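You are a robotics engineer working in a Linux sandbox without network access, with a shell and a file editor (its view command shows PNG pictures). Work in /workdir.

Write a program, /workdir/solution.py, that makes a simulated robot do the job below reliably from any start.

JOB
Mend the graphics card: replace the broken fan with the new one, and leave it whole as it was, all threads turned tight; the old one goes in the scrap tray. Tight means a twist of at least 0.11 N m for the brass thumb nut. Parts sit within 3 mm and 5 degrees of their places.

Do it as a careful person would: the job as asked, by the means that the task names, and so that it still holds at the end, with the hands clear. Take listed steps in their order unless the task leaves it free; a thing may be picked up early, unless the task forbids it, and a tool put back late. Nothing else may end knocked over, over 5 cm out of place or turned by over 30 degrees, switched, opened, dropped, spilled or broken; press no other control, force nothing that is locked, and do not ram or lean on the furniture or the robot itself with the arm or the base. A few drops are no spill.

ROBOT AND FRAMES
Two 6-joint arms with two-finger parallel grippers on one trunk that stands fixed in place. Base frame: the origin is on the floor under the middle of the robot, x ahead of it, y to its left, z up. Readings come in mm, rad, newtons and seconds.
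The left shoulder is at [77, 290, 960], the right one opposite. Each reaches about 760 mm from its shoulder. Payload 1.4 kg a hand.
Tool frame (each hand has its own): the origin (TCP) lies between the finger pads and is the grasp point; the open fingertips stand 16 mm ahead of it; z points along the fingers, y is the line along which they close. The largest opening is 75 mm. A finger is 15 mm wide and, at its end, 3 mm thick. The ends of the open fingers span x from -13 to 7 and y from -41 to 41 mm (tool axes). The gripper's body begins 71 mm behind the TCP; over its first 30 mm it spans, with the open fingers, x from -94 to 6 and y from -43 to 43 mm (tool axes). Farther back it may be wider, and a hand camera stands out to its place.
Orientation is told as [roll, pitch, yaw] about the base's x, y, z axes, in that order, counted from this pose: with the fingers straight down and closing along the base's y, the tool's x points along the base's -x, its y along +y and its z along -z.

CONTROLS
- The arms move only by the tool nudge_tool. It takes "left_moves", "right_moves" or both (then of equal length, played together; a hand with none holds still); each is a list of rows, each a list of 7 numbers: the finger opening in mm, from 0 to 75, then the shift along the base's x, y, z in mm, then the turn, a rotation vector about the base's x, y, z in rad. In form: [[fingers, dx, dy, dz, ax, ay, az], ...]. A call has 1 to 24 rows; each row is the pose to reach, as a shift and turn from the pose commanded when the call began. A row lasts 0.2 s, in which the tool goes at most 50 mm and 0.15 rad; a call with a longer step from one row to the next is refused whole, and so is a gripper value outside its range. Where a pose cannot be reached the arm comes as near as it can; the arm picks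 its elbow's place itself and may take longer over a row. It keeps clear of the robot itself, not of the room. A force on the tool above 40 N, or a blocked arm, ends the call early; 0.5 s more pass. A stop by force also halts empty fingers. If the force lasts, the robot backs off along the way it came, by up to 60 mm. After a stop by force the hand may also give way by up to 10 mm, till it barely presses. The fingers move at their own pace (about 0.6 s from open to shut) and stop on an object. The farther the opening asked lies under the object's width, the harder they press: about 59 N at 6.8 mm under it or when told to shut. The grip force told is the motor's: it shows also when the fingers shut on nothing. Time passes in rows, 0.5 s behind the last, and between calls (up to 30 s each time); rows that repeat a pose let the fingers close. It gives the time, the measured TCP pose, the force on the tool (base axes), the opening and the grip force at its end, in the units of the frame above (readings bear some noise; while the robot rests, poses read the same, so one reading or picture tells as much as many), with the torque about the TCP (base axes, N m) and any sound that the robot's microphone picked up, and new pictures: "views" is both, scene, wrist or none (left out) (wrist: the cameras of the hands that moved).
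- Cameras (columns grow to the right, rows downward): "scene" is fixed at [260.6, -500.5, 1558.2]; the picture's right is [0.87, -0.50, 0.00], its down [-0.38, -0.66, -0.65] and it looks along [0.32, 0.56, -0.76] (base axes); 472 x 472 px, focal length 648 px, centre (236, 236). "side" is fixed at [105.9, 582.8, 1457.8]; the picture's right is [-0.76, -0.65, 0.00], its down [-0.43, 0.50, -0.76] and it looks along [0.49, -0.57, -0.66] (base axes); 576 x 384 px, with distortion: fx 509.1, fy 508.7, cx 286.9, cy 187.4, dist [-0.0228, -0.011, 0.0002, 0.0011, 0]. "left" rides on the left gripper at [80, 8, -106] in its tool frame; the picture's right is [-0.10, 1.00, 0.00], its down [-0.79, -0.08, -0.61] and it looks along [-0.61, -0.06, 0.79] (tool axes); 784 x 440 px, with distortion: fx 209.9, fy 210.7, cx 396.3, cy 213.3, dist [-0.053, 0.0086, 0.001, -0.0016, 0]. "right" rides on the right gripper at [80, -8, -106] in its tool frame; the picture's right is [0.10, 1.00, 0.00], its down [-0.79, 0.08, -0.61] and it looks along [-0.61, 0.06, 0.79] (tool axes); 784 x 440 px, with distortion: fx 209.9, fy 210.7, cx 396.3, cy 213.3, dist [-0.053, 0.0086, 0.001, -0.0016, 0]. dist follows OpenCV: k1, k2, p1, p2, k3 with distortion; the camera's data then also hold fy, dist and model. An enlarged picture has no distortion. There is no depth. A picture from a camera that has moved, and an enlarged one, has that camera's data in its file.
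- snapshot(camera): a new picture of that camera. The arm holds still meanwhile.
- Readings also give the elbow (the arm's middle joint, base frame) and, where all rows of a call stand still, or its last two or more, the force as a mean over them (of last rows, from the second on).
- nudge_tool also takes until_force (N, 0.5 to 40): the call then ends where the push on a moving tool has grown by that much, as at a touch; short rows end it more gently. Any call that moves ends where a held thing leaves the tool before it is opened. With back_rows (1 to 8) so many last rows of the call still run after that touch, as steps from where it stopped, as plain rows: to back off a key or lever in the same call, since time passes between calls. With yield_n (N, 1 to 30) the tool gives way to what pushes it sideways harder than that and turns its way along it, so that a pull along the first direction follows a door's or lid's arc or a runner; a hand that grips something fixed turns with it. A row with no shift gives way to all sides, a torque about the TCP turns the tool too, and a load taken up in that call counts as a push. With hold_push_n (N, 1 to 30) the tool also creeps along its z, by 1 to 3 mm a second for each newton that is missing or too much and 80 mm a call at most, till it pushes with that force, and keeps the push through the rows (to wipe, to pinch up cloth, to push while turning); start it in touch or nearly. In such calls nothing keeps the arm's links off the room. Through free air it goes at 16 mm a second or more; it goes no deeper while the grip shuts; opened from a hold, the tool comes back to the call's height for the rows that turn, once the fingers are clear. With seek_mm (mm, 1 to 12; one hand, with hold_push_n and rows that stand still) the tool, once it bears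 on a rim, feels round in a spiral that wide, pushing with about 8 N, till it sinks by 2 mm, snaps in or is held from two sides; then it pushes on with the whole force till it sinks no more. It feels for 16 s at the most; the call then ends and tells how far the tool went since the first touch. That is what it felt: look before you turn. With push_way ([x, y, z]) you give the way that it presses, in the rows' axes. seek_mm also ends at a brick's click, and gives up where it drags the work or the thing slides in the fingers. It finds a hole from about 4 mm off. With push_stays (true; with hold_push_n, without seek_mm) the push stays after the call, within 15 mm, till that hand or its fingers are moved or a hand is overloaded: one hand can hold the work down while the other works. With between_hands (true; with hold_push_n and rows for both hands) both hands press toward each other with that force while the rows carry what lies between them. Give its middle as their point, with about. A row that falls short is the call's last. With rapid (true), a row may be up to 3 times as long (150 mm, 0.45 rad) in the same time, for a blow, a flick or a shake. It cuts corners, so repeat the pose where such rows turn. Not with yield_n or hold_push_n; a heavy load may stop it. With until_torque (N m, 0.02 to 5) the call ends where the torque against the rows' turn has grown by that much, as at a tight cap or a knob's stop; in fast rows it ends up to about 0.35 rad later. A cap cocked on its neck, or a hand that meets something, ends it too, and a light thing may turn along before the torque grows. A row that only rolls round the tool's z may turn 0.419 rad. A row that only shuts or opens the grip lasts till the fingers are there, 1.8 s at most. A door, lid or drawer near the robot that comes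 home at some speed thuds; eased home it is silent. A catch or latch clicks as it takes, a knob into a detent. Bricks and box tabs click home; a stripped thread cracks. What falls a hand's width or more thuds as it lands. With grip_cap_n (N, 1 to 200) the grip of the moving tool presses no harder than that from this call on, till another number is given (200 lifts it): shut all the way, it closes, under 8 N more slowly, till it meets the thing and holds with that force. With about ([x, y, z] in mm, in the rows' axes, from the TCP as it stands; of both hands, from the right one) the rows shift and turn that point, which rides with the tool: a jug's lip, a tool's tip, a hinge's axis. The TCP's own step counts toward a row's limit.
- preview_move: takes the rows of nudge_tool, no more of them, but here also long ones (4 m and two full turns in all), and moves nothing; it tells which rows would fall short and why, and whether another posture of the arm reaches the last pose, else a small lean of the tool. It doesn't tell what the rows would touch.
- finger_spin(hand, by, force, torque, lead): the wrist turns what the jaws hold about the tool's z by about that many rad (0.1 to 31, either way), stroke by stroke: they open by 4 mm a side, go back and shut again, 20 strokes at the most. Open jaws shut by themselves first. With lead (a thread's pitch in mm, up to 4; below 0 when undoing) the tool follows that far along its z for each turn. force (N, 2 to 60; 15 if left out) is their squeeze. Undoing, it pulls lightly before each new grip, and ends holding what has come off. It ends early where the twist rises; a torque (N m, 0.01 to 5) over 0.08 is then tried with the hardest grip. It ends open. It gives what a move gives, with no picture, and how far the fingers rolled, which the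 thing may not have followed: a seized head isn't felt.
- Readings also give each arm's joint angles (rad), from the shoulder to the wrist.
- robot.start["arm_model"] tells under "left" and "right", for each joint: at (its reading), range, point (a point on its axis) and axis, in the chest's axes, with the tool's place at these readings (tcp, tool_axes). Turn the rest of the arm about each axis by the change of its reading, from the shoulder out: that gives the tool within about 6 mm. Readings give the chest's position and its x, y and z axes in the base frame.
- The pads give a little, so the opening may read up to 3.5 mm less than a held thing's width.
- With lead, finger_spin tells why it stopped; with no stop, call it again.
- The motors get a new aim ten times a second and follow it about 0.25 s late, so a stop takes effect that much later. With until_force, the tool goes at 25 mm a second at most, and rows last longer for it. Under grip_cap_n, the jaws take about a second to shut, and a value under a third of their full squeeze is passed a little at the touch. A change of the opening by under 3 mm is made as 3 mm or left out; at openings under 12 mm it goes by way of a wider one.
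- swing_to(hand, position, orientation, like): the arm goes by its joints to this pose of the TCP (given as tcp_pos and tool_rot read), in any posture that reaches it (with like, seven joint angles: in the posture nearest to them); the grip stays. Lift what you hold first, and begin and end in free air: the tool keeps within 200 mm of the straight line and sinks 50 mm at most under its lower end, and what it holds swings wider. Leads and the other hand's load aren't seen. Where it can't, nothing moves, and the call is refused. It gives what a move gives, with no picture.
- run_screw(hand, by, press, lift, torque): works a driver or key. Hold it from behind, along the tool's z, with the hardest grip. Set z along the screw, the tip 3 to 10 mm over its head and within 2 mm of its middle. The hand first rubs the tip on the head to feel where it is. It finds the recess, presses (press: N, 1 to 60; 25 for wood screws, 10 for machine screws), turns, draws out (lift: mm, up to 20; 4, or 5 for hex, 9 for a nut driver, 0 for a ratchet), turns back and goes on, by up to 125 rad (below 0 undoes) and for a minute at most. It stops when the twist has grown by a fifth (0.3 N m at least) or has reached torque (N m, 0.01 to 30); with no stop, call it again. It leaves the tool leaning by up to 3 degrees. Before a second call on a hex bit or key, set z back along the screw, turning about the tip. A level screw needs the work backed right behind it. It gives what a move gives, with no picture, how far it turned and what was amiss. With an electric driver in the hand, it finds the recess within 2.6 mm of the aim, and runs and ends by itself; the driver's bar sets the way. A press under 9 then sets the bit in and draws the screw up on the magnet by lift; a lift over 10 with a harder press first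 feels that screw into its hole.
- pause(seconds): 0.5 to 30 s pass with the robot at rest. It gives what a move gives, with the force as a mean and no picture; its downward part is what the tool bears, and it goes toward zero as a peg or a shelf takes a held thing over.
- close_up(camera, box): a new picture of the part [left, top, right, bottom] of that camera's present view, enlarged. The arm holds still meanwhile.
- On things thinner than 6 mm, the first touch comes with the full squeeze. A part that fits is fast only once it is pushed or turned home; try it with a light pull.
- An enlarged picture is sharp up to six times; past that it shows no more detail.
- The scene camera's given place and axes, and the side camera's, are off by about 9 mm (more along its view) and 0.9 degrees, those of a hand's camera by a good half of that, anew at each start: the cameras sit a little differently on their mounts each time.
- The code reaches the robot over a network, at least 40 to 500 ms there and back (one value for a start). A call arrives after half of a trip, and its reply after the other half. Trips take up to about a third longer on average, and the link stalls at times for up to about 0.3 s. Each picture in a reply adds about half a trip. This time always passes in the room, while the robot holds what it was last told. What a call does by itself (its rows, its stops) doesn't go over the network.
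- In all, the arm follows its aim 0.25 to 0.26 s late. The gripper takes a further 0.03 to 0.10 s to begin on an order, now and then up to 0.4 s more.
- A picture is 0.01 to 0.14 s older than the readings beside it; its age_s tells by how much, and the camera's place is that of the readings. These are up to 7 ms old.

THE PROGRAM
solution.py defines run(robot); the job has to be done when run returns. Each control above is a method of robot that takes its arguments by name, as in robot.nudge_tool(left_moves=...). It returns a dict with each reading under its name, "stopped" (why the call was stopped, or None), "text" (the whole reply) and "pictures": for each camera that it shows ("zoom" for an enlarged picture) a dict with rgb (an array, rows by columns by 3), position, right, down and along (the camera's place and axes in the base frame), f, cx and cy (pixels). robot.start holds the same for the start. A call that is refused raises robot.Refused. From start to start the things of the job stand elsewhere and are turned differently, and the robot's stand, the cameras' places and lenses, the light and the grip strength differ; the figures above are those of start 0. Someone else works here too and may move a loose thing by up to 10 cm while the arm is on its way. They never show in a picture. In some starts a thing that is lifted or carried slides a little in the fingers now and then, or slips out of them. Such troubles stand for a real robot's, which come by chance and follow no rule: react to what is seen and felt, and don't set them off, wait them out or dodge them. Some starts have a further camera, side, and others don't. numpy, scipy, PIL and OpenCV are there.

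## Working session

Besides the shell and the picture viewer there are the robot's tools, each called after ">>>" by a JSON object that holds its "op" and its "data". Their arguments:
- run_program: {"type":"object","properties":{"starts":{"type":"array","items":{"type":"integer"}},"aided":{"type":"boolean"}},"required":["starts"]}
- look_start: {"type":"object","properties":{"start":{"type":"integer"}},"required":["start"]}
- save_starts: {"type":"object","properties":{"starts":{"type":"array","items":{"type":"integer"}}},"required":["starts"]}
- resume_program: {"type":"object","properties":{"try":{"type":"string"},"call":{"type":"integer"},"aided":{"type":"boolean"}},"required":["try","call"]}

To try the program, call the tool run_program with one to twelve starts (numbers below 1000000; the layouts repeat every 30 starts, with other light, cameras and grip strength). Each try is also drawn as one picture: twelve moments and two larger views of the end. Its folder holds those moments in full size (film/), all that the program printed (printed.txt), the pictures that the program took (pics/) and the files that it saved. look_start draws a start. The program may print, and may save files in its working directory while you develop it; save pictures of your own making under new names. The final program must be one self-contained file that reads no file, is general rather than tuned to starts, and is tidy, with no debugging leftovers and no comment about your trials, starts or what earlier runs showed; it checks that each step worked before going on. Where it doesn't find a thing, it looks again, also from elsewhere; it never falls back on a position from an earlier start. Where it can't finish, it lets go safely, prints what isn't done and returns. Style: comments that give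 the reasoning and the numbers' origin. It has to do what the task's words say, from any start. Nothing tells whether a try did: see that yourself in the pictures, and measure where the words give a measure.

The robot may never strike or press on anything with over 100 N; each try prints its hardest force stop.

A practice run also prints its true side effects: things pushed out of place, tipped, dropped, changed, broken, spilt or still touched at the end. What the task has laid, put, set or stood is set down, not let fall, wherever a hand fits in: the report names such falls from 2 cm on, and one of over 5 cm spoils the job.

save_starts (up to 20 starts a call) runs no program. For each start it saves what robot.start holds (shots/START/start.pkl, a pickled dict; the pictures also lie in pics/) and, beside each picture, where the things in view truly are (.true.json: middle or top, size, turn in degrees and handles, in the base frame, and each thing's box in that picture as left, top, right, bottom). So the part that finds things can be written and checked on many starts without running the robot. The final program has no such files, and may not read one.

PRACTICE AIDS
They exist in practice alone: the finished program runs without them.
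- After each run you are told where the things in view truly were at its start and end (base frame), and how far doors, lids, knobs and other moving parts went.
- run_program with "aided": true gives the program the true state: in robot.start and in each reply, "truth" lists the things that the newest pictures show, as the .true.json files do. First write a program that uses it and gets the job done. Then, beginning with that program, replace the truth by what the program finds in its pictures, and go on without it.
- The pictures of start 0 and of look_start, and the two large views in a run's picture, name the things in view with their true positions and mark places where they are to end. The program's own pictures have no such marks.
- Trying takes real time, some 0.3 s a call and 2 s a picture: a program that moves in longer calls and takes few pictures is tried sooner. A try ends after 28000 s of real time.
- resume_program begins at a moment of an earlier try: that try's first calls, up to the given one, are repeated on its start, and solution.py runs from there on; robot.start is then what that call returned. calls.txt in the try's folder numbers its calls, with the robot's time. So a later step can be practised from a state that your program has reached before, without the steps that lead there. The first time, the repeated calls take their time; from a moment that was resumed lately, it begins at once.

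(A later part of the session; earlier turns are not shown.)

```bash
cd /workdir; cat src/40_hands.py
```

```text
# ---------------------------------------------------------------- seeing and handling

# Slack for Arm.settle: sideways, height, tilt and heading.
ROUGH, FINE = (2, 3, 2 * DEG, 3 * DEG), (0.7, 1.2, 1 * DEG, 1.5 * DEG)
LEANS = np.array([0, 12, 22, 32, 40]) * DEG  # beyond 40 degrees the camera would touch the table
HOVER = 60       # a thing is first looked at from so far above the grip
CLEARANCE = 12   # kept while travelling: four times what the tool strays from its path
ELBOW_ROOM = 25  # kept round what is put down, for the fingers that take it again
AWKWARD = 150    # more strain than any two grips within reach have, unless the hand lacks room

Move = collections.namedtuple("Move", "strain arm grip goal")


def easiest(moves):
    return min(moves, key=lambda move: move.strain, default=Move(np.inf, None, None, None))


def along_ray(eye, pose, point, z):
    """The pose, slid along the line of sight to one of its points till that is at height z."""
    ray = apply(pose, point) - eye
    return at(*(ray * ((z - eye[2]) / ray[2] - 1))) @ pose


class Bench:
    """The two arms, what they know of the table, and how they move things about on it."""

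    def __init__(self, robot):
        link = Link(robot)
        self.left, self.right = self.arms = link.arms
        self.room_cameras = [Camera(link, name) for name in ("scene", "side") if name in robot.start["pictures"]]
        self.card, self.tray, self.ground = Card(), Tray("scrap tray"), Ground()
        self.things = [self.card, self.tray, *self.card.parts]
        self.parked = []

    def lying(self, but=None):
        """What lies about by itself."""
        return [thing for thing in self.things
                if thing.pose is not None and thing.in_hand is None and not thing.fitted and thing is not but]

    # ---- seeing

    def view_of(self, camera, thing, points):
        """A close-up, without what is held in front of the thing or lies on it."""
        view = camera.close_up(points)
        covers = [(arm.held, arm.pose @ arm.held.in_hand) for arm in self.arms if arm.held not in (None, thing)]
        if thing in (self.card, self.tray) and thing.pose is not None:
            covers += [(other, other.pose) for other in self.lying(thing) if thing.distance(other.pose[:3, 3]) == 0]
        for other, pose in covers:
            view = view.without(other.covers(view, inv(view.pose) @ pose))
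        return view

    def is_another(self, thing, eye, place):
        """Whether what is seen there is not the thing but its twin: the card's good fan, which
        must never be taken for one of the other two, or the other nut."""
        card = self.card
        if isinstance(thing, Fan):
            return card.pose is not None and np.linalg.norm(place[:2] - apply(card.pose, card.mark)[:2]) < 32
        return isinstance(thing, Nut) and thing.in_hand is None and any(
            nut.distance(along_ray(eye, at(*place), (0, 0, 0), nut.pose[2, 3])[:3, 3]) < 8
            for nut in card.nuts if nut is not thing and not nut.missing)

    def over_another(self, thing, pose):
        return any(other.distance(pose[:3, 3]) < 5 for other in self.lying(thing))

    def match(self, view, thing, poses, span, leeway=None):
        """The thing's fit within span of any of these poses, or None."""
        leeway = leeway or thing.leeway
        spread = (span, span, span, leeway, leeway, max(leeway, 0.1))
        guesses = [inv(view.pose) @ pose for pose in poses]
        on_card = self.card.pose is not None and self.card.distance(poses[0][:3, 3]) < 10
        model = thing.face if isinstance(thing, Fan) and on_card and thing.in_hand is None else thing.edges
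        # A true fit loses up to half of its edges in shadow. A false one finds a quarter of them
        # in a narrow search and 40 % in a wide one.
        step, keep, share = (1.5, 3, 0.45) if span < 10 else (3, 6, 0.55)
        fit = search(view, model, guesses, spread, span, step, keep)
        others = thing.look_alikes if span >= 10 else ()
        fits = [fit] + [Fit(view, model, fit.pose @ other, spread, (6, 4, 3, 2, 2)) for other in others]
        fits = [fit for fit in fits if not self.is_another(thing, view.pose[:3, 3], (view.pose @ fit.pose)[:3, 3])]
        return best_fit(fit for fit in fits if thing.recognised(fit, share))

    def match_anyhow(self, view, thing, pose, span):
        """The thing's fit near this place, whichever way it is turned or tipped. It is also tried
        at other heights on the same line of sight: the arm may be off, or it may lie on another."""
        count = max(1, round(thing.period / (10 * DEG)))
        turns = thing.period * (np.arange(count) - count // 2) / count
        mark, z = at(*thing.mark), apply(pose, thing.mark)[2]

        def guesses(lifts):
            return [along_ray(view.pose[:3, 3], level(pose) @ mark @ at(yaw=turn) @ inv(mark), thing.mark, z + lift)
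                    for turn in turns for lift in lifts]

        fit = self.match(view, thing, guesses((0, 16, 32, -16)), span, thing.level_within)
        if thing.tips and not (fit and fit.share > SURE):
            tipped = [guess @ thing.tipped(tip) for guess in guesses((0, 24)) for tip in thing.tips]
            other = self.match(view, thing, tipped, span, 0.25)
            if other and other.share > 0.65:  # with more freedom, false fits also meet more edges
                return best_fit([fit, other])
        return fit

    def note(self, arm, thing, fit):
        """Take in a sighting by a hand's camera."""
        if not isinstance(thing, (Nut, Tray)):  # these show their tilt too poorly to learn from
            arm.learn(thing, fit)
        pose, resting = arm.camera.pose @ fit.pose, TABLE + thing.height / 2
        # A nut and the tray show their distance less well than the table's height is known.
        if thing is self.tray or (isinstance(thing, Nut) and abs(apply(pose, thing.middle)[2] - resting) < 6):
            pose = along_ray(arm.camera.pose[:3, 3], pose, thing.middle, resting)
        thing.put(pose)
        thing.seen_by = arm.camera

    def scan(self, camera, view, thing):
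        """Look for a thing wherever a wide view shows its colour."""
        span, size = 10 + thing.patch / 4, np.linalg.norm(np.subtract(thing.body(), thing.mark), axis=1).max()
        seeds = [seed for seed in self.ground.seeds(view, thing) if not self.is_another(thing, view.pose[:3, 3], seed)]
        for seed in seeds[:5]:
            reach = size + span
            close = self.view_of(camera, thing, seed + corners((-reach, -reach, 0), (reach, reach, 0)))
            pose = at(*seed, 0 if thing.pose is None else yaw_of(thing.pose)) @ inv(at(*thing.mark))
            fit = self.match_anyhow(close, thing, pose, span)
            if fit:
                if isinstance(camera, HandCamera) and not isinstance(thing, (Nut, Tray)):
                    camera.arm.learn(thing, fit)
                pose = camera.pose @ fit.pose
                if tilt_of(pose) < 8 * DEG:  # the camera may be askew by so much
                    if pose[2, 3] < TABLE + thing.height + 8 or not self.over_another(thing, pose):
                        pose = along_ray(camera.pose[:3, 3], pose, (0, 0, 0), TABLE + thing.height)
                    pose = level(pose)
                thing.put(pose)
                thing.seen_by = camera
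                return True
        return False

    def locate(self, arm, thing, stray=np.inf):
        """Look at a thing from near. If it is not about where it was, plans made for it are void."""
        thing = self.card if thing.fitted else thing
        before = thing.pose
        view = self.view_of(arm.camera, thing, apply(before, thing.body(10)))
        fit = self.match(view, thing, [before @ at(yaw=turn) for turn in (0, -0.06, 0.06)], 7.5)
        if not fit or (fit.share < SURE and isinstance(thing, (Fan, Shroud))):
            view = self.view_of(arm.camera, thing, apply(before, thing.body(33)))
            fit = best_fit([fit, self.match_anyhow(view, thing, before, 33)])
        if not fit:
            thing.missing = True
            self.scan(arm.camera, arm.camera.snapshot(), thing)
            raise Trouble(f"the {thing.name} is not where it was")
        self.note(arm, thing, fit)
        if np.linalg.norm(apply(thing.pose, thing.body()) - apply(before, thing.body()), axis=1).max() > stray:
            raise Trouble(f"the {thing.name} has moved")

    def viewpoints(self, arm):
        """High and near the robot, clear of anything on the table: first one that looks out over
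        the mat, then the parking place, which looks down on its near side, then two more."""
        s = 1 if arm is self.left else -1
        return [at(x, s * y, z, -s * yaw) @ frame(rot([0, -lean, 0])) @ DOWN for x, y, z, yaw, lean in
                ((350, 300, 1000, 0.55, 0.7), (270, 360, 950, 0.3, 0), (350, 130, 1000, 0.1, 0.55),
                 (360, 150, 950, 0.6, 0.1))]

    def look_round(self, arm, viewpoint, wanted):
        self.travel(arm, viewpoint, 75)
        view = arm.camera.snapshot()
        for thing in wanted:
            if thing.missing or (thing is self.card and not arm.taught):
                self.scan(arm.camera, view, thing)
                view.pose = arm.camera.pose
        if arm.taught:  # before that, the view's direction is some degrees off
            self.ground.add(view, [thing for thing in self.lying() if not thing.missing])

    def find(self, wanted):
        """Look for those of these things that are missing, from everywhere there is to look."""
        for arm in self.arms:
            for viewpoint in self.viewpoints(arm):
                if any(thing.missing for thing in wanted):
                    self.look_round(arm, viewpoint, wanted)
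        for thing in wanted:
            for camera in self.room_cameras:
                if thing.missing:
                    self.park_both()
                    self.scan(camera, camera.snapshot(), thing)
            if thing.missing:
                raise Trouble(f"the {thing.name} is nowhere to be seen")

    def look_in_hand(self, arm, view=None):
        """Measure how the held thing sits in the fingers, and tell whether it was recognised."""
        thing, pose = arm.held, arm.pose @ arm.held.in_hand
        view = view or arm.camera.close_up(apply(pose, thing.body(10)))
        # The pads leave it free to slide along them and to swivel about the line between them.
        swivels = [arm.pose @ frame(rot([0, angle, 0]), (0, 0, 10)) @ at(z=-10) @ thing.in_hand
                   for angle in (0, -0.15, 0.15, -0.3, 0.3)]
        fit = self.match(view, thing, [pose], 4.5) or self.match(view, thing, swivels, 15)
        if fit:
            seen = arm.camera.seat @ fit.pose
            if isinstance(thing, Nut):  # its depth between the fingers is known better than it is seen
                seen = along_ray(arm.camera.seat[:3, 3], seen, thing.middle, apply(thing.in_hand, thing.middle)[2])
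            thing.in_hand = seen
        return bool(fit)

    # ---- planning

    def strain(self, arm, pose, thing):
        """How awkward a tool pose is for taking or leaving a thing; infinite out of reach. The
        unit is one degree of lean. A millimetre of lacking room counts as four, and one of what
        rises into the camera's line of sight as one."""
        chain, poses = arm.chain, (at(z=HOVER) @ pose, pose)
        if not all(chain.reaches(chain.canted(p, thing.cants), roll=1.8) for p in poses):  # the stop is at 2.06
            return np.inf
        fingers, body = (apply(pose, points) for points in hand_points(thing.opening))
        tip, others = apply(pose, (0, 0, FINGER_TIP)), self.lying(thing)
        sight = np.linspace(tip, apply(pose, arm.camera.seat[:3, 3]), 8)[1:4]
        beside = [other for other in others if other.distance(tip) > 0]
        room = min(self.ground.headroom(body, others, 8), self.ground.headroom(fingers, beside, 4))
        cost = (tilt_of(pose @ DOWN) / DEG + 4 * chain.roll(pose) ** 2 + 300 * max(0, chain.stretch(poses[0]) - 0.93)
                + 4 * max(0, 5 - room) + max(0, -self.ground.headroom(sight, beside, 0))
                + AWKWARD * (not all(map(chain.reaches, poses))))
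        if isinstance(thing, Fan) and self.card.distance(tip) == 0:  # only the long sides have room
            cost += 1000 * (1 - abs(pose[:3, 1] @ self.card.pose[:3, 1]))
        return cost

    def deliveries(self, thing, goals, arms, leans):
        """For each arm and grip, the move that leaves the thing at the easiest of goals. These
        are pairs of the strain that is still to come from there, and a pose."""
        moves = []
        for arm, way, lean in itertools.product(arms, range(thing.ways), leans):
            grip = thing.grip(2 * np.pi * way / thing.ways, lean)
            moves.append(easiest(Move(rest + self.strain(arm, goal @ grip, thing), arm, grip, goal)
                                 for rest, goal in goals))
        return [move for move in moves if move.strain < np.inf]

    def move_from(self, thing, start, deliveries):
        return easiest(move._replace(strain=move.strain + self.strain(move.arm, start @ move.grip, thing))
                       for move in deliveries)

    def plan(self, thing, goals, arms, leans=LEANS, relays=0):
        """The first move on the easiest way to one of goals. If no one grip will do, the thing is
        set down and taken anew on the way, so many times at the most."""
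        moves = self.deliveries(thing, [(0, goal) for goal in goals], arms, leans)
        best = self.move_from(thing, thing.pose, moves)
        for _ in range(relays):
            if best.strain > AWKWARD:
                spots = itertools.islice(self.spots(thing, thing.pose[:3, 3], np.arange(12) * 30 * DEG), 0, None, 7)
                rated = ((self.move_from(thing, spot, moves).strain, spot) for spot in spots)
                stops = list(itertools.islice((pair for pair in rated if pair[0] < AWKWARD), 120))
                moves = self.deliveries(thing, stops, self.arms, LEANS)
                best = easiest([best, self.move_from(thing, thing.pose, moves)])
        return best

    def spots(self, thing, near, yaws, margin=ELBOW_ROOM):
        """Poses at which the thing can lie on the mat, the nearest first."""
        others = self.lying(thing)
        for place in self.ground.places(near):
            for yaw in yaws:
                pose = thing.lying(*place, yaw)
                if self.ground.free(thing, pose, others, margin):
                    yield pose

    # ---- moving

    def travel(self, arm, goal, opening=None):
        """Up, over and down, and no higher than need be, so that what slips falls a short way."""
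        for other in self.arms:
            if other is not arm and other not in self.parked:
                self.park(other)
        self.parked = [other for other in self.arms if other is not arm]
        points = np.concatenate(hand_points(arm.gap if opening is None else opening))
        if arm.held:
            points = np.r_[points, apply(arm.held.in_hand, arm.held.underside())]
        path, rises = [arm.pose, *map(arm.chain.drawn_in, arm.line(goal, 25)[:-1]), goal], []
        for pose in path:
            low = apply(pose, points)
            # A loose part that has been moved unseen stands up to 20 mm high.
            room = min(self.ground.headroom(low, self.lying(), CLEARANCE), low[:, 2].min() - TABLE - 20)
            rises.append(max(0, (1 if arm.held else 3) * CLEARANCE - room))
        over = [arm.chain.drawn_in(at(z=max(rises[max(0, k - 1):k + 2])) @ pose) for k, pose in enumerate(path)]
        climb = arm.line(over[0], 15) + over[:1] * 2 if rises[0] > 3 else []  # the arm cuts corners
        arm.follow(climb + over[1:] + arm.line(goal, 15, over[-1]), opening)

    def park(self, arm):
        was_parked, self.parked = self.parked, self.arms
        try:
            self.travel(arm, self.viewpoints(arm)[1], None if arm.held else 75)
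        finally:
            self.parked = was_parked
        self.parked = [*was_parked, arm]

    def park_both(self):
        for arm in self.arms:
            if arm not in self.parked:
                self.park(arm)

    def hold(self, arm, thing):
        """Check that the shut fingers are on the thing, and from now on count it as held."""
        if not self.grips(arm, thing):
            raise Trouble(f"the fingers shut to {arm.gap} mm, which is not the {thing.name}")
        arm.held, thing.in_hand, thing.fitted = thing, inv(arm.pose) @ thing.pose, False

    @staticmethod
    def grips(arm, thing):
        return -3.5 < arm.gap - thing.width < 0.7  # the pads give up to 3.5 mm

    def pick(self, arm, thing, grip):
        def above(z):  # in the plane of the pads, which is not upright if the thing lies tipped
            pose = thing.pose @ grip
            return arm.chain.canted(at(*(z * (np.eye(3)[2] - pose[2, 1] * pose[:3, 1]))) @ pose, thing.cants)

        self.travel(arm, above(HOVER), thing.opening)
        self.locate(arm, thing, stray=40)
        high, low = above(HOVER - 15), above(thing.depth + 9)
        arm.follow(arm.line(high, 15) + arm.line(low, 10, high))
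        self.locate(arm, thing, stray=12)
        arm.settle(above(thing.depth + 9), ROUGH)
        arm.move(above(0), 4)
        self.locate(arm, thing, stray=6)
        arm.settle(above(0), FINE)
        arm.fingers(0)
        thing.put(above(0) @ inv(grip))  # canted pads tip it along
        self.hold(arm, thing)
        arm.move(at(z=24) @ arm.pose, 3)  # slowly, and far enough to clear any pins

    def let_go(self, arm):
        thing = arm.held
        thing.put(arm.pose @ thing.in_hand)
        arm.held = thing.in_hand = None
        arm.fingers(min(thing.opening, thing.width + 14))

    def set_down(self, arm, goal):
        """Lower the held thing till it stands at goal, and only then let go of it."""
        thing = arm.held

        def above(z):
            return arm.chain.canted(at(z=z) @ goal @ inv(thing.in_hand), thing.cants)

        over = above(30)
        self.travel(arm, over)
        self.look_in_hand(arm)
        # The joints are soft: the card hangs 13 mm low, and 5 mm too far presses with about 4 N.
        near = above(8 + np.clip(over[2, 3] - arm.pose[2, 3], 0, 15))
        arm.follow(arm.line(near, 7, over) + arm.line(above(-5), 2.5, near))
        lowest, wanted = (apply(pose, thing.body())[:, 2].min() for pose in (arm.pose @ thing.in_hand, goal))
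        if lowest > wanted + 6:
            self.ground.room[self.ground.cells(apply(goal, thing.underside()))] = 0
            raise Trouble(f"something is in the way of the {thing.name}")
        self.let_go(arm)
        if tilt_of(goal) < 8 * DEG:
            thing.put(level(thing.pose, goal[2, 3]))
        arm.move(at(z=HOVER - 10) @ arm.pose)

    def put_aside(self, arm):
        """Set the held thing down on the best of the free spots nearby."""
        thing, here = arm.held, arm.pose @ arm.held.in_hand
        yaws = yaw_of(here) + np.array([0, -30, 30, -60, 60, -90, 90]) * DEG
        for margin in (2 * ELBOW_ROOM, ELBOW_ROOM):  # turning the nuts can swing the card's far end by 25 mm
            rated = ((self.strain(arm, spot @ inv(thing.in_hand), thing)
                      + 0.2 * np.linalg.norm(spot[:2, 3] - here[:2, 3]), spot)
                     for spot in self.spots(thing, here[:3, 3], yaws, margin))
            choice = list(itertools.islice((pair for pair in rated if pair[0] < np.inf), 150))
            if choice:
                return self.set_down(arm, min(choice, key=lambda pair: pair[0])[1])
        raise Trouble(f"there is no room for the {thing.name}")

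    def fetch(self, thing, goals, arms, leans=LEANS):
        """Take a thing so that one of these arms can bring it to one of goals; gives the arm and
        that goal."""
        for relays in (2, 1, 0):
            move = self.plan(thing, goals, arms, leans, relays)
            if move.strain == np.inf:
                break
            self.pick(move.arm, thing, move.grip)
            if any(move.goal is goal for goal in goals):
                return move.arm, move.goal
            self.set_down(move.arm, move.goal)
        raise Trouble(f"the {thing.name} is out of reach")

    def recover(self):
        """After a trouble: empty the hands, lift them clear, and find what has gone astray."""
        for arm in self.arms:
            thing = arm.held
            if thing and not self.grips(arm, thing):
                fell = arm.pose @ thing.in_hand
                self.let_go(arm)
                thing.put(thing.lying(fell[0, 3], fell[1, 3], yaw_of(fell)))
                thing.missing = True
            if arm not in self.parked:
                opening = None if arm.held else min(75, arm.gap + 16)
                arm.move(arm.chain.drawn_in(at(z=30 * (arm.pose[2, 3] < TABLE + 100)) @ arm.pose), 5, opening)
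                for thing in self.things:
                    if thing.missing and thing.pose is not None:
                        self.scan(arm.camera, arm.camera.snapshot(), thing)
            if arm.held:
                self.put_aside(arm)
        self.find([thing for thing in self.things if thing.missing])
```

```bash
cd /workdir; cat src/50_job.py; cat dev/hooks.py dev/drop.py
```

```text
# ---------------------------------------------------------------- the job

STROKE = 4.0           # the wrist's roll allows 4.2 rad about a vertical axis
ROLL_FRICTION = 0.075  # the twist that is read while the wrist turns freely
TIGHT = 0.175          # 0.11 N m are asked; the rest covers the readings' noise of 0.025 N m
STEP = 0.15            # once a nut is seated, a turn this long adds about 0.055 N m
PRESS = 10             # aiming so much too low presses with about 6 N, and the mat holds the card


class Repair(Bench):
    """The steps of the repair. Each can be begun again after a trouble."""

    def __init__(self, robot):
        super().__init__(robot)
        self.home = None  # where the card lay, if it had to be moved
        self.counter_drag = np.zeros(2)

    def survey(self):
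        wanted = [self.card, self.card.new_fan, self.tray]
        self.park_both()
        for arm in self.arms:
            if not arm.camera.calibrate():
                self.travel(arm, self.viewpoints(arm)[3])
                if not arm.camera.calibrate():
                    raise Trouble(f"the {arm.side} camera does not show the fingers")
        for thing in wanted:
            thing.missing = thing.pose is None
        for arm in self.arms[::-1]:
            for viewpoint in self.viewpoints(arm)[:2]:
                self.look_round(arm, viewpoint, wanted)
        self.find(wanted)

    # ---- the card's place

    def workable(self, pose, spare):
        """Whether the left hand can turn all round both studs of a card that lies here, with so
        many mm to spare. The nuts need the hand upright, and that reaches only about 480 mm from
        the arm's foot."""
        arm = self.left
        others = [thing for thing in self.lying(self.card) if thing.pose[2, 3] < TABLE + 30]  # not those on the card
        hand = np.concatenate(hand_points(Nut.opening))
        for nut in self.card.nuts:
            poses = [self.over_nut(nut, roll, pose) for roll in np.linspace(-STROKE / 2, STROKE / 2, 7)]
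            if not 0.5 < arm.chain.stretch(poses[3]) < REACH - spare / arm.chain.length:
                return False
            if self.ground.headroom(np.concatenate([apply(p, hand) for p in poses]), others, 4 + spare) < 5:
                return False
        return True

    def bring_card_near(self):
        card = self.card
        if not self.workable(card.pose, 8):  # turning the nuts drags it about so far
            for margin, turns in ((ELBOW_ROOM, (0, -20, 20, -45, 45)), (5, np.arange(-90, 91, 15))):
                spots = self.spots(card, card.pose[:3, 3], yaw_of(card.pose) + np.array(turns) * DEG, margin)
                # 12 mm more allow for where it comes to lie.
                goals = list(itertools.islice((spot for spot in spots if self.workable(spot, 20)), 6))
                if self.plan(card, goals, self.arms).strain < np.inf:
                    break
            if self.home is None:
                self.home = level(card.pose, TABLE + card.height)
            self.set_down(*self.fetch(card, goals, self.arms))
        self.study_card()

    def study_card(self):
        """Views of the card from widely different postures calibrate the arm for the fine work."""
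        card = self.card
        for x, z, roll in ((0, 100, 0), (-50, 60, -1.5), (50, 60, 1.5)):
            place = card.pose @ at(x, 0, z)
            self.travel(self.left, at(*place[:3, 3], self.left.chain.bearing(place[:3, 3]) + roll) @ DOWN)
            self.locate(self.left, card)

    def work_on_card(self, step, part):
        """Do a step, but first fetch the card back if it has been moved out of reach."""
        card = self.card
        if not self.workable(card.pose, 0):
            if card.shroud.fitted and not any(nut.fitted for nut in card.nuts):
                self.take_off(card.shroud)  # the card cannot be lifted by a loose shroud
            self.bring_card_near()
        elif card.seen_by is not self.left.camera:  # the two arms' reckonings differ by up to 25 mm
            self.study_card()
        step(part)

    def put_card_back(self):
        if self.home is not None:
            self.set_down(*self.fetch(self.card, [self.home], self.arms))

    # ---- parts on the card

    def look_on_card(self, part):
        """See the card and a part over it in one picture, so that the arm's errors drop out.
        Gives the part's pose."""
        arm, card = self.left, self.card
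        pose = arm.pose @ part.in_hand if arm.held else card.pose @ part.seat
        view = arm.camera.close_up(np.r_[apply(card.pose, card.body(5)), apply(pose, part.body(5))])
        if arm.held:
            pose = arm.pose @ part.in_hand if self.look_in_hand(arm, view) else None
        elif not isinstance(part, Nut):  # a nut on its stud is kept track of by counting its turns
            fit = self.match(view, part, [pose], 7.5)
            pose = view.pose @ fit.pose if fit else None
        if pose is not None:
            view = view.without(part.covers(view, inv(view.pose) @ pose))
            fit = self.match(view, card, [level(card.pose) @ at(yaw=turn) for turn in (0, -0.05, 0.05)], 7.5)
            if fit:
                card.put(view.pose @ fit.pose)
                return pose
        self.locate(arm, card, stray=4)
        raise Trouble(f"the {part.name} is not seen clearly on the card")

    def seats(self, part):
        """The poses in which a part fits the card. The shroud goes on the way it came off."""
        ways = 1 if part is self.card.shroud else part.ways
        return [part.seat @ at(yaw=2 * np.pi * way / ways) for way in range(ways)]

    def outlook(self, nut, seat):
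        """How well the hand's camera sees the card while it brings the nut to this seat. From
        beyond the card's end, the fingers hide most of it."""
        tool = self.card.pose @ seat @ inv(nut.in_hand)
        inward, roll = tool[:3, 0] @ (self.card.pose - tool)[:3, 3] / STUD_X, abs(self.left.chain.roll(tool))
        return min(inward, 0.6) - 0.1 * roll if roll < STROKE / 2 - 0.1 else -np.inf

    def gauge(self, nut, seat):
        """Stand the held nut on the shroud, beside its stud. Its distance from the camera, which
        so small a thing shows poorly, is then that of the shroud."""
        arm, card = self.left, self.card

        def beside(z):
            return card.pose @ at(0, 19, z) @ seat @ inv(nut.in_hand)  # the fingers clear the stud by 4 mm

        self.travel(arm, beside(nut.clear + 14))
        self.look_on_card(nut)
        arm.move(beside(nut.clear + 4))
        arm.settle(beside(nut.clear + 4), ROUGH)
        arm.move(beside(-6), 2)
        self.look_on_card(nut)
        seen = inv(card.pose) @ arm.pose @ nut.in_hand
        eye = apply(inv(card.pose), arm.camera.pose[:3, 3])
        nut.in_hand = inv(arm.pose) @ card.pose @ along_ray(eye, seen, nut.middle, nut.height / 2)

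    def lower_onto_pins(self, part, depth):
        """Fetch a part and lower it over its pins, till it stands depth above its seat."""
        arm, card = self.left, self.card
        _, goal = self.fetch(part, [card.pose @ seat for seat in self.seats(part)], [arm], LEANS[:1])
        seat = inv(card.pose) @ goal
        # The pins' chamfers catch about 1.3 mm; the heading may use 0.5 mm of that at the ends.
        slack = np.array([0.6, 1.5, 1.5 * DEG, 0.5 / part.high[0] if part.period else 0.1])

        def above(z, aside=(0, 0)):
            return card.pose @ seat @ at(*aside, z) @ inv(part.in_hand)

        def off_seat():
            self.look_on_card(part)
            return (inv(card.pose @ seat) @ arm.pose @ part.in_hand)[:3, 3]

        if isinstance(part, Nut):
            seat = max(self.seats(part), key=functools.partial(self.outlook, part))
            self.gauge(part, seat)
        self.travel(arm, above(part.clear + 16))
        self.look_on_card(part)
        taken = part.in_hand
        arm.move(above(part.clear + 6), 6)
        for shift in ((0, 0), (0, 0), (1, 0), (-1, 0), (0, 1), (0, -1)):
            for _ in range(8):
                self.look_on_card(part)
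                slid = untwist(inv(taken) @ part.in_hand)
                if np.linalg.norm(slid[3:5]) > 6 * DEG or (not part.period and np.linalg.norm(slid[:3]) > 2):
                    raise Trouble(f"the {part.name} has slid in the fingers")
                # It starts 2.5 mm up the slanted way that passes through the pins' tips.
                bottom = apply(part.in_hand, (0, 0, -part.height))
                slant = arm.slant(bottom)
                start = at(*(2.5 * slant + arm.pose[:2, :2] @ shift)) @ above(part.clear + 2.5)
                if not arm.settle(start, slack, bottom, 2, slant):
                    break
            arm.dip(6)
            arm.move(above(depth - 5), 1.5)
            off = off_seat()
            if isinstance(part, Nut):
                # On the stud's tip it stands only 3.3 mm higher, and would fall when let go. Pushed
                # across the stud, it then drops in or slides away, while one that is in stays.
                arm.move(above(depth - 5, -3 * off[:2] / np.linalg.norm(off[:2])), 1.5)
                off = off_seat()
            if off[2] < depth + 1.7 and np.linalg.norm(off[:2]) < 1.8:
                return
            arm.move(at(z=5) @ arm.pose, 2)
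        raise Trouble(f"the {part.name} does not go onto its pins")

    def fit(self, part):
        arm, card = self.left, self.card
        self.lower_onto_pins(part, 0)
        self.let_go(arm)
        arm.move(at(z=28) @ arm.pose, 5)
        part.put(self.look_on_card(part))
        off = min((untwist(inv(card.pose @ seat) @ part.pose) for seat in self.seats(part)), key=lambda d: abs(d[5]))
        if np.linalg.norm(off[:3]) > 2 or np.linalg.norm(off[3:]) > 3 * DEG:
            raise Trouble(f"the {part.name} does not sit right")
        part.fitted = True
        if part is card.shroud:
            self.note_shroud_seat()

    def note_shroud_seat(self):
        """The shroud has a millimetre of play on its studs, and from now on the studs are found
        mostly by its outline. So see where it has come to lie on the board."""
        card, shroud = self.card, self.card.shroud
        view = self.view_of(self.left.camera, card, apply(card.pose, card.body(5)))
        top = Fit(view, shroud.edges, inv(view.pose) @ shroud.pose, (3, 3, 3, 0.03, 0.03, 0.03), (3, 2, 2))
        board = Fit(view, card.round_shroud, top.pose, (0.6, 0.6, 0.01, 1e-4, 1e-4, 0.5 * DEG), (5, 4, 3, 2, 2))
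        shroud.seat = inv(board.pose) @ top.pose

    def take_off(self, part):
        arm = self.left
        if part.fitted and isinstance(part, Nut):
            self.unscrew(part)
        elif part.fitted or self.card.distance(apply(part.pose, part.underside())).min() < 5:
            self.fetch(part, [part.pose], [arm])
        if arm.held:
            self.put_aside(arm)

    def scrap_old_fan(self):
        fan, tray = self.card.old_fan, self.tray

        def middle(yaw):
            return at(*apply(tray.pose, (0, 0, tray.floor + fan.height)), yaw)

        arm, goal = self.fetch(fan, [middle(yaw) for yaw in np.arange(12) * 30 * DEG], self.arms)
        self.travel(arm, at(z=40) @ goal @ inv(fan.in_hand))
        self.locate(arm, tray)
        self.set_down(arm, middle(yaw_of(goal)))
        self.locate(arm, fan)
        if tray.distance(apply(fan.pose, fan.body(3))).max() > 0:
            raise Trouble("the broken fan is not inside the tray")

    # ---- the nuts

    def over_nut(self, nut, roll, card_pose=None):
        """The tool's pose on a nut on its stud, turned so far from the arm's bearing."""
        top = (self.card.pose if card_pose is None else card_pose) @ nut.seat @ at(z=nut.rise)
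        return top @ nut.grip(self.left.chain.bearing(top[:3, 3]) + roll - yaw_of(top), 0)

    def take_hold(self, nut, roll):
        """Shut the fingers on a nut on its stud, at this roll."""
        arm, goal, up = self.left, self.over_nut(nut, roll), at(z=nut.depth + 7)
        if np.linalg.norm(gap_between(goal, arm.pose)[:3]) < 15:
            # The fingers stray by up to 8 mm in a quick swing, so they swing back above the nut.
            back = [up @ self.over_nut(nut, r) for r in np.linspace(arm.chain.roll(arm.pose), roll, 13)]
            arm.follow(arm.line(back[0], 6) + back, nut.opening, rapid=True)
            self.look_on_card(nut)
            # A stroke ends some mm off its start and drags the card; the next one aims against that.
            dragged = (self.over_nut(nut, roll) - goal)[:2, 3]
            self.counter_drag = np.clip(self.counter_drag - 0.7 * dragged, -4, 4)
        else:
            self.travel(arm, at(z=10) @ up @ goal, nut.opening)
            self.locate(arm, self.card)
        arm.settle(up @ self.over_nut(nut, roll), (3.5, 12, 3 * DEG, 5 * DEG))
        arm.move(self.over_nut(nut, roll), 4)
        arm.settle(self.over_nut(nut, roll), (1.2, 1.5, 1.5 * DEG, 3 * DEG))
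        arm.fingers(0)
        if arm.gap < nut.width / 2:
            nut.fitted, nut.missing = False, True
            raise Trouble(f"the {nut.name} is not on its stud")

    def turn_nut(self, nut, angle, press=0.0):
        """Turn about the stud with shut fingers, following the thread and aiming press mm lower."""
        arm, stud, tip = self.left, self.card.pose @ nut.seat, (0, 0, FINGER_TIP)
        # It starts where the fingertips are, but upright, or the tilts of many short turns add up.
        upright = self.over_nut(nut, arm.chain.roll(arm.pose))
        start = at(*(apply(arm.pose, tip) - apply(upright, tip))) @ upright
        climb = nut.pitch / (2 * np.pi)
        turns = np.linspace(0, angle, int(abs(angle) / 0.23) + 3)[1:]
        poses = [at(*(abs(turn) / STROKE * self.counter_drag)) @ stud @ at(z=turn * climb - press, yaw=turn)
                 @ inv(stud) @ start for turn in turns]
        arm.follow(poses, rapid=True)
        if not self.grips(arm, nut):
            raise Trouble(f"the fingers are not on the {nut.name}")
        turned = arm.chain.roll(arm.pose) - arm.chain.roll(start)
        nut.rise = np.clip(nut.rise + climb * turned, 0, nut.thread + 0.4)

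    def lifts_off(self, nut):
        """Try a light pull: either the nut leaves its stud, or the card's end comes along."""
        arm, card = self.left, self.card
        self.look_on_card(nut)
        held, stud, pull = arm.pose, card.pose @ nut.seat, 0
        for _ in range(3):  # the card's weight holds the soft arm back by up to 7 mm
            lift = arm.pose[2, 3] - held[2, 3]
            if lift < 9:
                pull += 12 - lift
                arm.move(at(z=pull) @ held, 1.5)
        view = self.view_of(arm.camera, card, apply(card.pose, card.body(12)))
        fit = self.match(view, card, [card.pose, at(z=5) @ card.pose], 7.5)
        if not fit or (view.pose @ fit.pose @ nut.seat)[2, 3] > stud[2, 3] + 4:
            arm.move(at(z=-3) @ held, 1.5)
            return False
        nut.put(arm.pose @ inv(held) @ stud @ at(z=nut.thread))
        self.hold(arm, nut)
        arm.move(at(z=10) @ arm.pose, 3)
        return True

    def unscrew(self, nut):
        self.counter_drag = np.zeros(2)
        for _ in range(16):  # the thread takes ten strokes of 0.5 mm
            self.take_hold(nut, -STROKE / 2)
            if nut.rise < 0.2:
                self.turn_nut(nut, 6 * STEP, PRESS)
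            # Left at the very end of its thread it may bind, and a long turn would take the card round.
            for _ in range(10 if nut.rise > nut.thread else 0):
                self.turn_nut(nut, STEP)
                if -self.left.reading("wrist_torque")[2] - ROLL_FRICTION > TIGHT:
                    raise Trouble(f"the {nut.name} binds")
            self.turn_nut(nut, STROKE / 2 - self.left.chain.roll(self.left.pose))
            if nut.rise > nut.thread + 0.2 and self.lifts_off(nut):
                return
        raise Trouble(f"the {nut.name} does not come off")

    def stroke_makes_tight(self, nut):
        """Screw the nut on as far as the wrist goes, unless it comes tight before that.

        A long turn would strip a tight nut or take the card round with it, so the last of the
        thread goes in short steps, and the twist is read after each."""
        arm, twists = self.left, []
        while (rest := arm.chain.roll(arm.pose) + STROKE / 2) > STEP:
            free = (nut.rise - 0.12) * 2 * np.pi / nut.pitch
            if free > STEP:
                self.turn_nut(nut, -min(rest, free), press=1)
                continue
            self.turn_nut(nut, -STEP, PRESS)
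            twists.append(arm.reading("wrist_torque")[2] - ROLL_FRICTION)
            # Where the card slips first, the mean of five readings is sure with less to spare.
            if sum(twists[-2:]) / 2 > TIGHT or sum(twists[-5:]) / 5 > TIGHT - 0.035:
                return True
            if sum(twist > 0.07 for twist in twists) > 10:
                raise Trouble(f"the {nut.name} bears only {np.mean(twists[-5:]):.2f} N m")
        return False

    def screw_on(self, nut):
        arm, self.counter_drag = self.left, np.zeros(2)
        if not self.card.shroud.fitted:
            self.fit(self.card.shroud)
        if nut.fitted:
            self.take_hold(nut, STROKE / 2)
        else:
            self.lower_onto_pins(nut, nut.thread)
            arm.held = nut.in_hand = None
            nut.fitted, nut.rise = True, nut.thread
        for _ in range(16):
            if self.stroke_makes_tight(nut):
                arm.move(at(z=30) @ arm.pose, 5, nut.opening)
                return
            self.take_hold(nut, STROKE / 2)
        raise Trouble(f"the {nut.name} does not come tight")

    # ---- all of it

    def steps(self):
        card = self.card

        def each(words, step, parts):
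            return [(f"{words} the {part.name}", functools.partial(self.work_on_card, step, part)) for part in parts]

        return [("find the card, the new fan and the tray", self.survey),
                ("bring the card within reach", self.bring_card_near),
                *each("take off", self.take_off, [*card.nuts, card.shroud]),
                ("put the broken fan in the scrap tray", self.scrap_old_fan),
                *each("fit", self.fit, [card.new_fan, card.shroud]),
                *each("screw on", self.screw_on, card.nuts),
                ("put the card back", self.put_card_back),
                ("take the hands clear", self.park_both)]

    def attempt(self, name, step):
        for tries in range(8):
            try:
                if tries:
                    self.recover()
                step()
                return True
            except Trouble as why:
                print(f"Trying to {name}: {why}.")
        return False

    def give_up(self):
        """Put down what is held and take the hands clear, as far as that can be done."""
        for thing in self.things:
            thing.missing = False
        with contextlib.suppress(Trouble):
            self.recover()
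        for arm in self.arms:
            with contextlib.suppress(Trouble):
                if arm.held:  # no free spot took it, so it stays on whatever lies below
                    arm.touch_down()
                    self.let_go(arm)
                    arm.move(at(z=HOVER) @ arm.pose)
                self.park(arm)


def run(robot):
    repair = Repair(robot)
    steps = repair.steps()
    for done, (name, step) in enumerate(steps):
        if not repair.attempt(name, step):
            repair.give_up()
            print("Not done:", "; ".join(name for name, _ in steps[done:]))
            return
    print("The fan is replaced, both nuts are tight, and the broken fan is in the scrap tray.")

# ---- development hooks
import pickle, time, zlib, base64, io, traceback
LOG=[]; TRUTH={}; CK={}; BASE=[0]; VERB=1
np.set_printoptions(suppress=True,linewidth=200,precision=2)
def show(six): return (np.array(six)*[1,1,1,57.3,57.3,57.3]).round(1)
def now(): return LOG and next((l[2]['time_s'] for l in LOG[::-1] if 'time_s' in l[2]),0)
def P(*a): print(f'[{BASE[0]+len(LOG)} {now()}]',*a,file=TRACE,flush=True)
TRACE=open('trace.txt','w')
_call=Link.call
def _logged(self,name,**kw):
    t0=time.time(); o=_call(self,name,**kw); kw['real']=(t0,time.time())
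    slim=dict(o); slim['pictures']={n:{k:v for k,v in p.items() if k!='rgb'} for n,p in (o.get('pictures') or {}).items()}
    LOG.append((name,kw,slim))
    for t in o.get('truth') or []:
        if 'centre' in t: TRUTH.setdefault(t['name'],{})[BASE[0]+len(LOG)]=TRUTH.get(t['name'],{}).get(BASE[0]+len(LOG),[])+[t]
    ex=[l for l in o['text'].split('\n') if name!='close_up' and name!='snapshot' and not l.startswith(('left_','right_','chest','time','left joints allow','right joints allow'))]
    if o.get('stopped') or ex: P('   reply',o.get('stopped'),ex)
    return o
Link.call=_logged
def truth(thing):
    n={'card':'fan shroud' if JOB[0].card.shroud.fitted else 'graphics card','shroud':'fan shroud'}.get(thing.name,'brass thumb nut' if isinstance(thing,Nut) else thing.name)
    d=TRUTH.get(n); 
    if not d: return ''
    k=max(d); return f'truth@{k} '+' '.join(str([*[int(x) for x in t['centre']],int(t['yaw']),t['tilt']]) for t in d[k])
def pshow(p): return np.r_[p[:3,3],yaw_of(p)/DEG,tilt_of(p)/DEG].round(1)
_view=HandCamera.view
def _view2(self,reply):
    v=_view(self,reply); LOG[-1][1].update(pose=v.pose,X=self.seat,gap=self.arm.gap,tool=self.arm.pose,fits=[]); v.log=LOG[-1][1]; return v
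HandCamera.view=_view2
_search=search
def search(view,model,guesses,spread,span,step,keep=3):
    t=time.time(); f=_search(view,model,guesses,spread,span,step,keep); th=model.__self__
    ok=th.recognised(f,.45 if span<10 else .55); mid=guesses[len(guesses)//2] if len(guesses)>5 else guesses[0]
    P(f'     fit {th.name[-12:]} span {span} n {f.count}/{f.shown.sum()} {f.share:.2f}','' if ok else 'FAIL',show(untwist(inv(mid)@f.pose)),f'{time.time()-t:.1f}s')
    if hasattr(view,'log'): view.log['fits'].append(dict(name=th.name,pose=f.pose,guess=mid,edges=f.edges.points,agreed=f.agreed,shown=f.shown,ok=ok,fitted=[p.fitted for p in JOB[0].card.parts]))
    return f
def wrap_(cls,name,before=None,after=None):
    f=getattr(cls,name)
    def g(self,*a,**k):
        if before: before(self,*a,**k)
        r=f(self,*a,**k)
        if after: after(self,r,*a,**k)
        return r
    setattr(cls,name,g)
def state(a): return f"F {a.reading('contact_force')} T {a.reading('wrist_torque')} gap {a.gap} lead {np.degrees(a.lead).round(1)}"
wrap_(HandCamera,'calibrate',after=lambda s,r:P('  hand-eye',s.name,r,show(untwist(inv(s.seat_as_told)@s.seat))))
wrap_(Bench,'scan',after=lambda s,r,c,v,t:P('  scan',c.name,t.name,r,pshow(t.pose) if r else '',truth(t)))
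wrap_(Bench,'note',after=lambda s,r,a,t,f:P('   saw',t.name,pshow(t.pose),'learnt' if a.landmark is t else '',truth(t)))
wrap_(Bench,'pick',before=lambda s,a,t,g:P('  pick',a.side,t.name,'lean',round(tilt_of(g@DOWN)/DEG),'roll',round(a.chain.roll(t.pose@g),2),'stretch',round(a.chain.stretch(t.pose@g),3),'strain',round(s.strain(a,t.pose@g,t))),after=lambda s,r,a,t,g:P('  picked',pshow(a.pose@t.in_hand),state(a)))
wrap_(Bench,'set_down',before=lambda s,a,g:P('  set_down',a.side,a.held.name,pshow(g)))
wrap_(Bench,'let_go',before=lambda s,a:P('  let_go',pshow(a.pose@a.held.in_hand),state(a)))
wrap_(Bench,'travel',after=lambda s,r,a,g,o=None:P('   travelled',a.side,g[:3,3].round(),'miss',show(gap_between(g,a.pose))))
wrap_(Arm,'settle',after=lambda s,r,g,sl,p=(0,0,0),*a,**k:P('   settle',r,show(gap_between(g@at(*p),s.pose@at(*p)))))
wrap_(Repair,'take_hold',after=lambda s,r,n,*a:P('   rise pred',round(n.rise,2),'stud',(s.card.pose@n.seat)[:2,3].round(1),'yaw',pshow(s.card.pose)[3:],'cd',s.counter_drag.round(1),truth(n)))
wrap_(Repair,'note_shroud_seat',after=lambda s,r:P('  shroud seat',show(untwist(s.card.shroud.seat))))
wrap_(Repair,'lifts_off',after=lambda s,r,n:P('  lifts_off',r))
wrap_(Arm,'dip',before=lambda s,d:setattr(s,'p0',s.pose),after=lambda s,r,d:P('   dip',show(gap_between(s.pose,s.p0)),'slant',s.slant((0,0,20))))
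wrap_(Repair,'turn_nut',after=lambda s,r,*a,**k:P('   turned',np.array([*a[1:],*k.values()]),'rise',round(a[0].rise,2),'roll',round(s.left.chain.roll(s.left.pose),2),state(s.left)))
wrap_(Repair,'look_on_card',after=lambda s,r,p:(s.left.held or not isinstance(p,Nut)) and P('   on card',p.name[-12:],show(untwist(inv(s.card.pose@p.seat)@r)),truth(p)))
JOB=[None]
class _P(pickle.Pickler):
    def persistent_id(self,o):
        if isinstance(o,type) and globals().get(o.__name__) is o: return ('class',o.__name__)
        if o is JOB[0].left.link.robot: return ('robot',0)
        if isinstance(o,np.ndarray) and o.shape[:2] in((440,784),(443,784),(472,472),(384,576)): return ('none',0)
def checkpoint(name):
    b=io.BytesIO(); _P(b).dump(JOB[0]); CK[BASE[0]+len(LOG)]=(name,zlib.compress(b.getvalue())); P('CHECKPOINT',name)
def restore(text,robot):
    class U(pickle.Unpickler):
        def persistent_load(self,p): return {'class':lambda:globals()[p[1]],'robot':lambda:robot,'none':lambda:None}[p[0]]()
    return U(io.BytesIO(zlib.decompress(base64.b64decode(text)))).load()
def save(): pickle.dump(LOG,open('log.pkl','wb')); pickle.dump(CK,open('ck.pkl','wb'))
_attempt=Repair.attempt; SKIP=[None]; STOP=[None]; _print=print
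class Enough(BaseException): pass
def _attempt2(self,name,step):
    if SKIP[0] and SKIP[0]!=name: return True
    SKIP[0]=None; checkpoint(name)
    if STOP[0] and STOP[0] in name: raise Enough()
    def traced():
        try: step()
        except Trouble as w: P('TROUBLE',w); raise
    return _attempt(self,name,traced)
Repair.attempt=_attempt2
_init=Repair.__init__; RESUME=[None]
def _init2(self,robot):
    if RESUME[0]:
        BASE[0],SKIP[0],text=RESUME[0]; self.__dict__.update(restore(text,robot).__dict__); self.left.link.readings=robot.start if 'left_tcp_pos' in robot.start else self.left.link.readings
    else: _init(self,robot)
    JOB[0]=self
Repair.__init__=_init2
_run=run
def run(robot):
    t=time.time()
    try: _run(robot)
    except Enough: pass
    except Exception: traceback.print_exc(file=TRACE); print(traceback.format_exc()[-900:])
    finally: save(); print('calls',len(LOG),'sim',now(),'real',round(time.time()-t))

import random
RNG=[None]; DROPS=[0]; ARMED=[False]
_follow=Arm.follow; _travel=Bench.travel
def travel2(self,arm,goal,opening=None):
    ARMED[0]=True
    try: return _travel(self,arm,goal,opening)
    finally: ARMED[0]=False
Bench.travel=travel2
def follow2(self,poses,opening=None,rapid=False):
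    if RNG[0] is None: RNG[0]=random.Random(int(abs(self.link.robot.start['left_tcp_pos'][0])*10)+int(self.link.robot.start['pictures']['scene']['f']*100))
    th=self.held
    if ARMED[0] and th and not isinstance(th,Nut) and len(poses)>1 and DROPS[0]<3 and RNG[0].random()<(.12 if isinstance(th,Card) else .4):
        DROPS[0]+=1; k=RNG[0].randrange(1,len(poses)+1)
        _follow(self,poses[:k]); P('DROP',th.name,k,len(poses),pshow(self.pose@th.in_hand)); self.fingers(min(75,th.width+12)); raise Trouble('DROPPED '+th.name)
    return _follow(self,poses,opening,rapid)
Arm.follow=follow2
```

```bash
cd /workdir; cat f.sh seg.sh; ls runs | tail -14; for s in 121 122; do grep -n -E "DROP|TROUBLE|scan|CHECKPOINT" runs/030_start$s/trace.txt | cut -c1-200; done
```

```text
#!/bin/bash
grep -v "fit \|travelled\|settle" runs/$1/trace.txt | cut -c1-${2:-165}
#!/bin/bash
awk -F'[][ ]' -v a=$2 -v b=$3 '$2>=a && $2<=b' /workdir/runs/$1/trace.txt | grep -v "${4:-settle}" | sed 's/ lead .*//' | cut -c1-${5:-160}
029_start77
029_start83
030_start120
030_start121
030_start122
030_start123
030_start124
030_start125
030_start126
030_start127
030_start128
030_start129
030_start130
030_start131
1:[0 []] CHECKPOINT find the card, the new fan and the tray
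8:[8 12.7]   scan right card False  truth@8 [317, 304, 763, -112, 0]
10:[9 12.7]   scan right new fan True [482.9 148.9 750.   16.9   0. ] truth@9 [471, 153, 745, 18, 0]
12:[10 12.7]   scan right scrap tray True [287.3  52.3 766.  -92.    0. ] truth@10 [278, 51, 753, 89, 0]
15:[13 17.9]   scan right card True [ 314.5  299.9  772.  -112.     0. ] truth@13 [317, 304, 763, -112, 0]
19:[17 23.9]   scan left card False  truth@17 [317, 304, 763, -112, 0]
22:[20 27.9]   scan left card True [ 315.8  302.4  772.  -113.     0. ] truth@20 [317, 304, 763, -112, 0]
23:[20 27.9] CHECKPOINT bring the card within reach
33:[27 42.1] CHECKPOINT take off the thumb nut at the card's end
94:[100 209.3] CHECKPOINT take off the thumb nut by the bracket
155:[172 371.9] CHECKPOINT take off the shroud
168:[183 389.2] DROP shroud 6 11 [ 351.6  310.2  819.2 -110.4    0.3]
169:[184 390.6] TROUBLE DROPPED shroud
173:[188 394.8]   scan left shroud True [155.8 368.6 759.  -90.2   0. ] truth@188 [353, 313, 763, -110, 31]
174:[188 394.8] CHECKPOINT put the broken fan in the scrap tray
184:[201 410.7] TROUBLE the left hand bears on something
194:[216 428.0] TROUBLE the left hand bears on something
208:[236 450.8] TROUBLE the left arm stopped: stopped in row 4 (left hand): the force on the tool passed its limit at 40 N (the readings are from after the stop); the commanded pose is now the measure
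234:[254 476.0] TROUBLE the fingers shut to 42.2 mm, which is not the broken fan
259:[270 499.0]   scan left scrap tray True [ 247.2  -27.3  766.  -106.3    0. ] truth@270 [259, -19, 753, 75, 0]
260:[270 499.0] TROUBLE the scrap tray is not where it was
264:[272 505.0] DROP broken fan 2 6 [302.5  71.5 804.4 131.9   0.4]
277:[280 511.3]   scan left broken fan False  truth@280 [308, 80, 750, 133, 8]
282:[283 520.5]   scan left broken fan True [302.4  80.8 755.8 133.1   8.7] truth@283 [308, 80, 750, 133, 8]
306:[295 542.8] DROP broken fan 1 9 [297.5  76.9 786.1 131.9   8.6]
308:[296 544.0] TROUBLE DROPPED broken fan
318:[302 548.2]   scan left broken fan True [296.   79.5 757.1 130.4   8.7] truth@302 [306, 84, 750, 131, 8]
329:[308 553.9]   scan left broken fan True [297.4  80.6 756.4 130.8   8.2] truth@308 [306, 84, 750, 131, 8]
330:[308 553.9] TROUBLE the broken fan is not where it was
1:[0 []] CHECKPOINT find the card, the new fan and the tray
12:[11 12.2]   scan right card False  truth@11 [469, 115, 763, -96, 0]
14:[12 12.2]   scan right new fan True [617.6 -86.3 750.  -22.3   0. ] truth@12 [621, -97, 745, 156, 0]
16:[13 12.2]   scan right scrap tray False  truth@13 [440, -205, 753, -64, 0]
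19:[16 22.9]   scan right card False  truth@16 [469, 115, 763, -96, 0]
21:[17 22.9]   scan right scrap tray True [ 443.3 -191.4  766.   -62.8    0. ] truth@17 [440, -205, 753, -64, 0]
26:[22 31.1]   scan left card True [480.5 129.7 772.  -92.4   0. ] truth@22 [469, 115, 763, -96, 0]
28:[24 36.8] CHECKPOINT bring the card within reach
53:[46 84.1] CHECKPOINT take off the thumb nut at the card's end
114:[127 281.1] CHECKPOINT take off the thumb nut by the bracket
175:[196 459.4] CHECKPOINT take off the shroud
191:[209 490.8] CHECKPOINT put the broken fan in the scrap tray
204:[229 529.9] DROP broken fan 15 17 [ 442.1 -168.6  793.4 -146.     0.3]
205:[230 531.5] TROUBLE DROPPED broken fan
208:[234 536.3]   scan right broken fan True [ 445.1 -164.9  750.  -146.     0. ] truth@234 [444, -172, 749, -146, 0]
229:[253 558.4]   scan right broken fan False  truth@253 [444, -173, 749, -146, 0]
230:[253 558.4] TROUBLE the broken fan is not where it was
233:[256 569.3]   scan right broken fan False  truth@256 [444, -173, 749, -146, 0]
246:[265 581.1]   scan left broken fan True [ 467.4 -269.   759.1 -137.6   22.3] truth@265 [444, -173, 749, -146, 0]
254:[271 597.2]   scan right broken fan True [ 439.3 -165.8  750.  -146.1    0. ] truth@271 [444, -173, 749, -146, 0]
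255:[271 597.2] TROUBLE the broken fan is not where it was
270:[290 629.3] TROUBLE the right hand bears on something
291:[304 646.1]   scan right broken fan False  truth@304 [445, -168, 749, -148, 0]
292:[304 646.1] TROUBLE the broken fan is not where it was
303:[311 657.0]   scan right broken fan False  truth@311 [445, -168, 749, -148, 0]
316:[320 674.9]   scan left broken fan False  truth@320 [445, -168, 749, -148, 0]
326:[326 686.2]   scan left broken fan True [ 452.5 -190.3  782.3 -130.9   24.2] truth@326 [445, -168, 749, -148, 0]
334:[332 700.4]   scan right broken fan True [ 440.5 -160.7  750.  -147.8    0. ] truth@332 [445, -168, 749, -148, 0]
335:[332 700.4] TROUBLE the broken fan is not where it was
360:[348 719.7]   scan right broken fan False  truth@348 [445, -168, 749, -148, 0]
361:[348 719.7] TROUBLE the broken fan is not where it was
372:[355 734.1]   scan right broken fan False  truth@355 [447, -171, 749, -149, 0]
385:[364 753.2]   scan left broken fan False  truth@364 [447, -171, 749, -149, 0]
397:[371 764.8]   scan left broken fan True [ 457.8 -248.8  758.8 -175.2   24.2] truth@371 [447, -171, 749, -149, 0]
405:[377 780.5]   scan right broken fan True [ 441.5 -164.1  750.  -148.9    0. ] truth@377 [447, -171, 749, -149, 0]
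406:[377 780.5] TROUBLE the broken fan is not where it was
```

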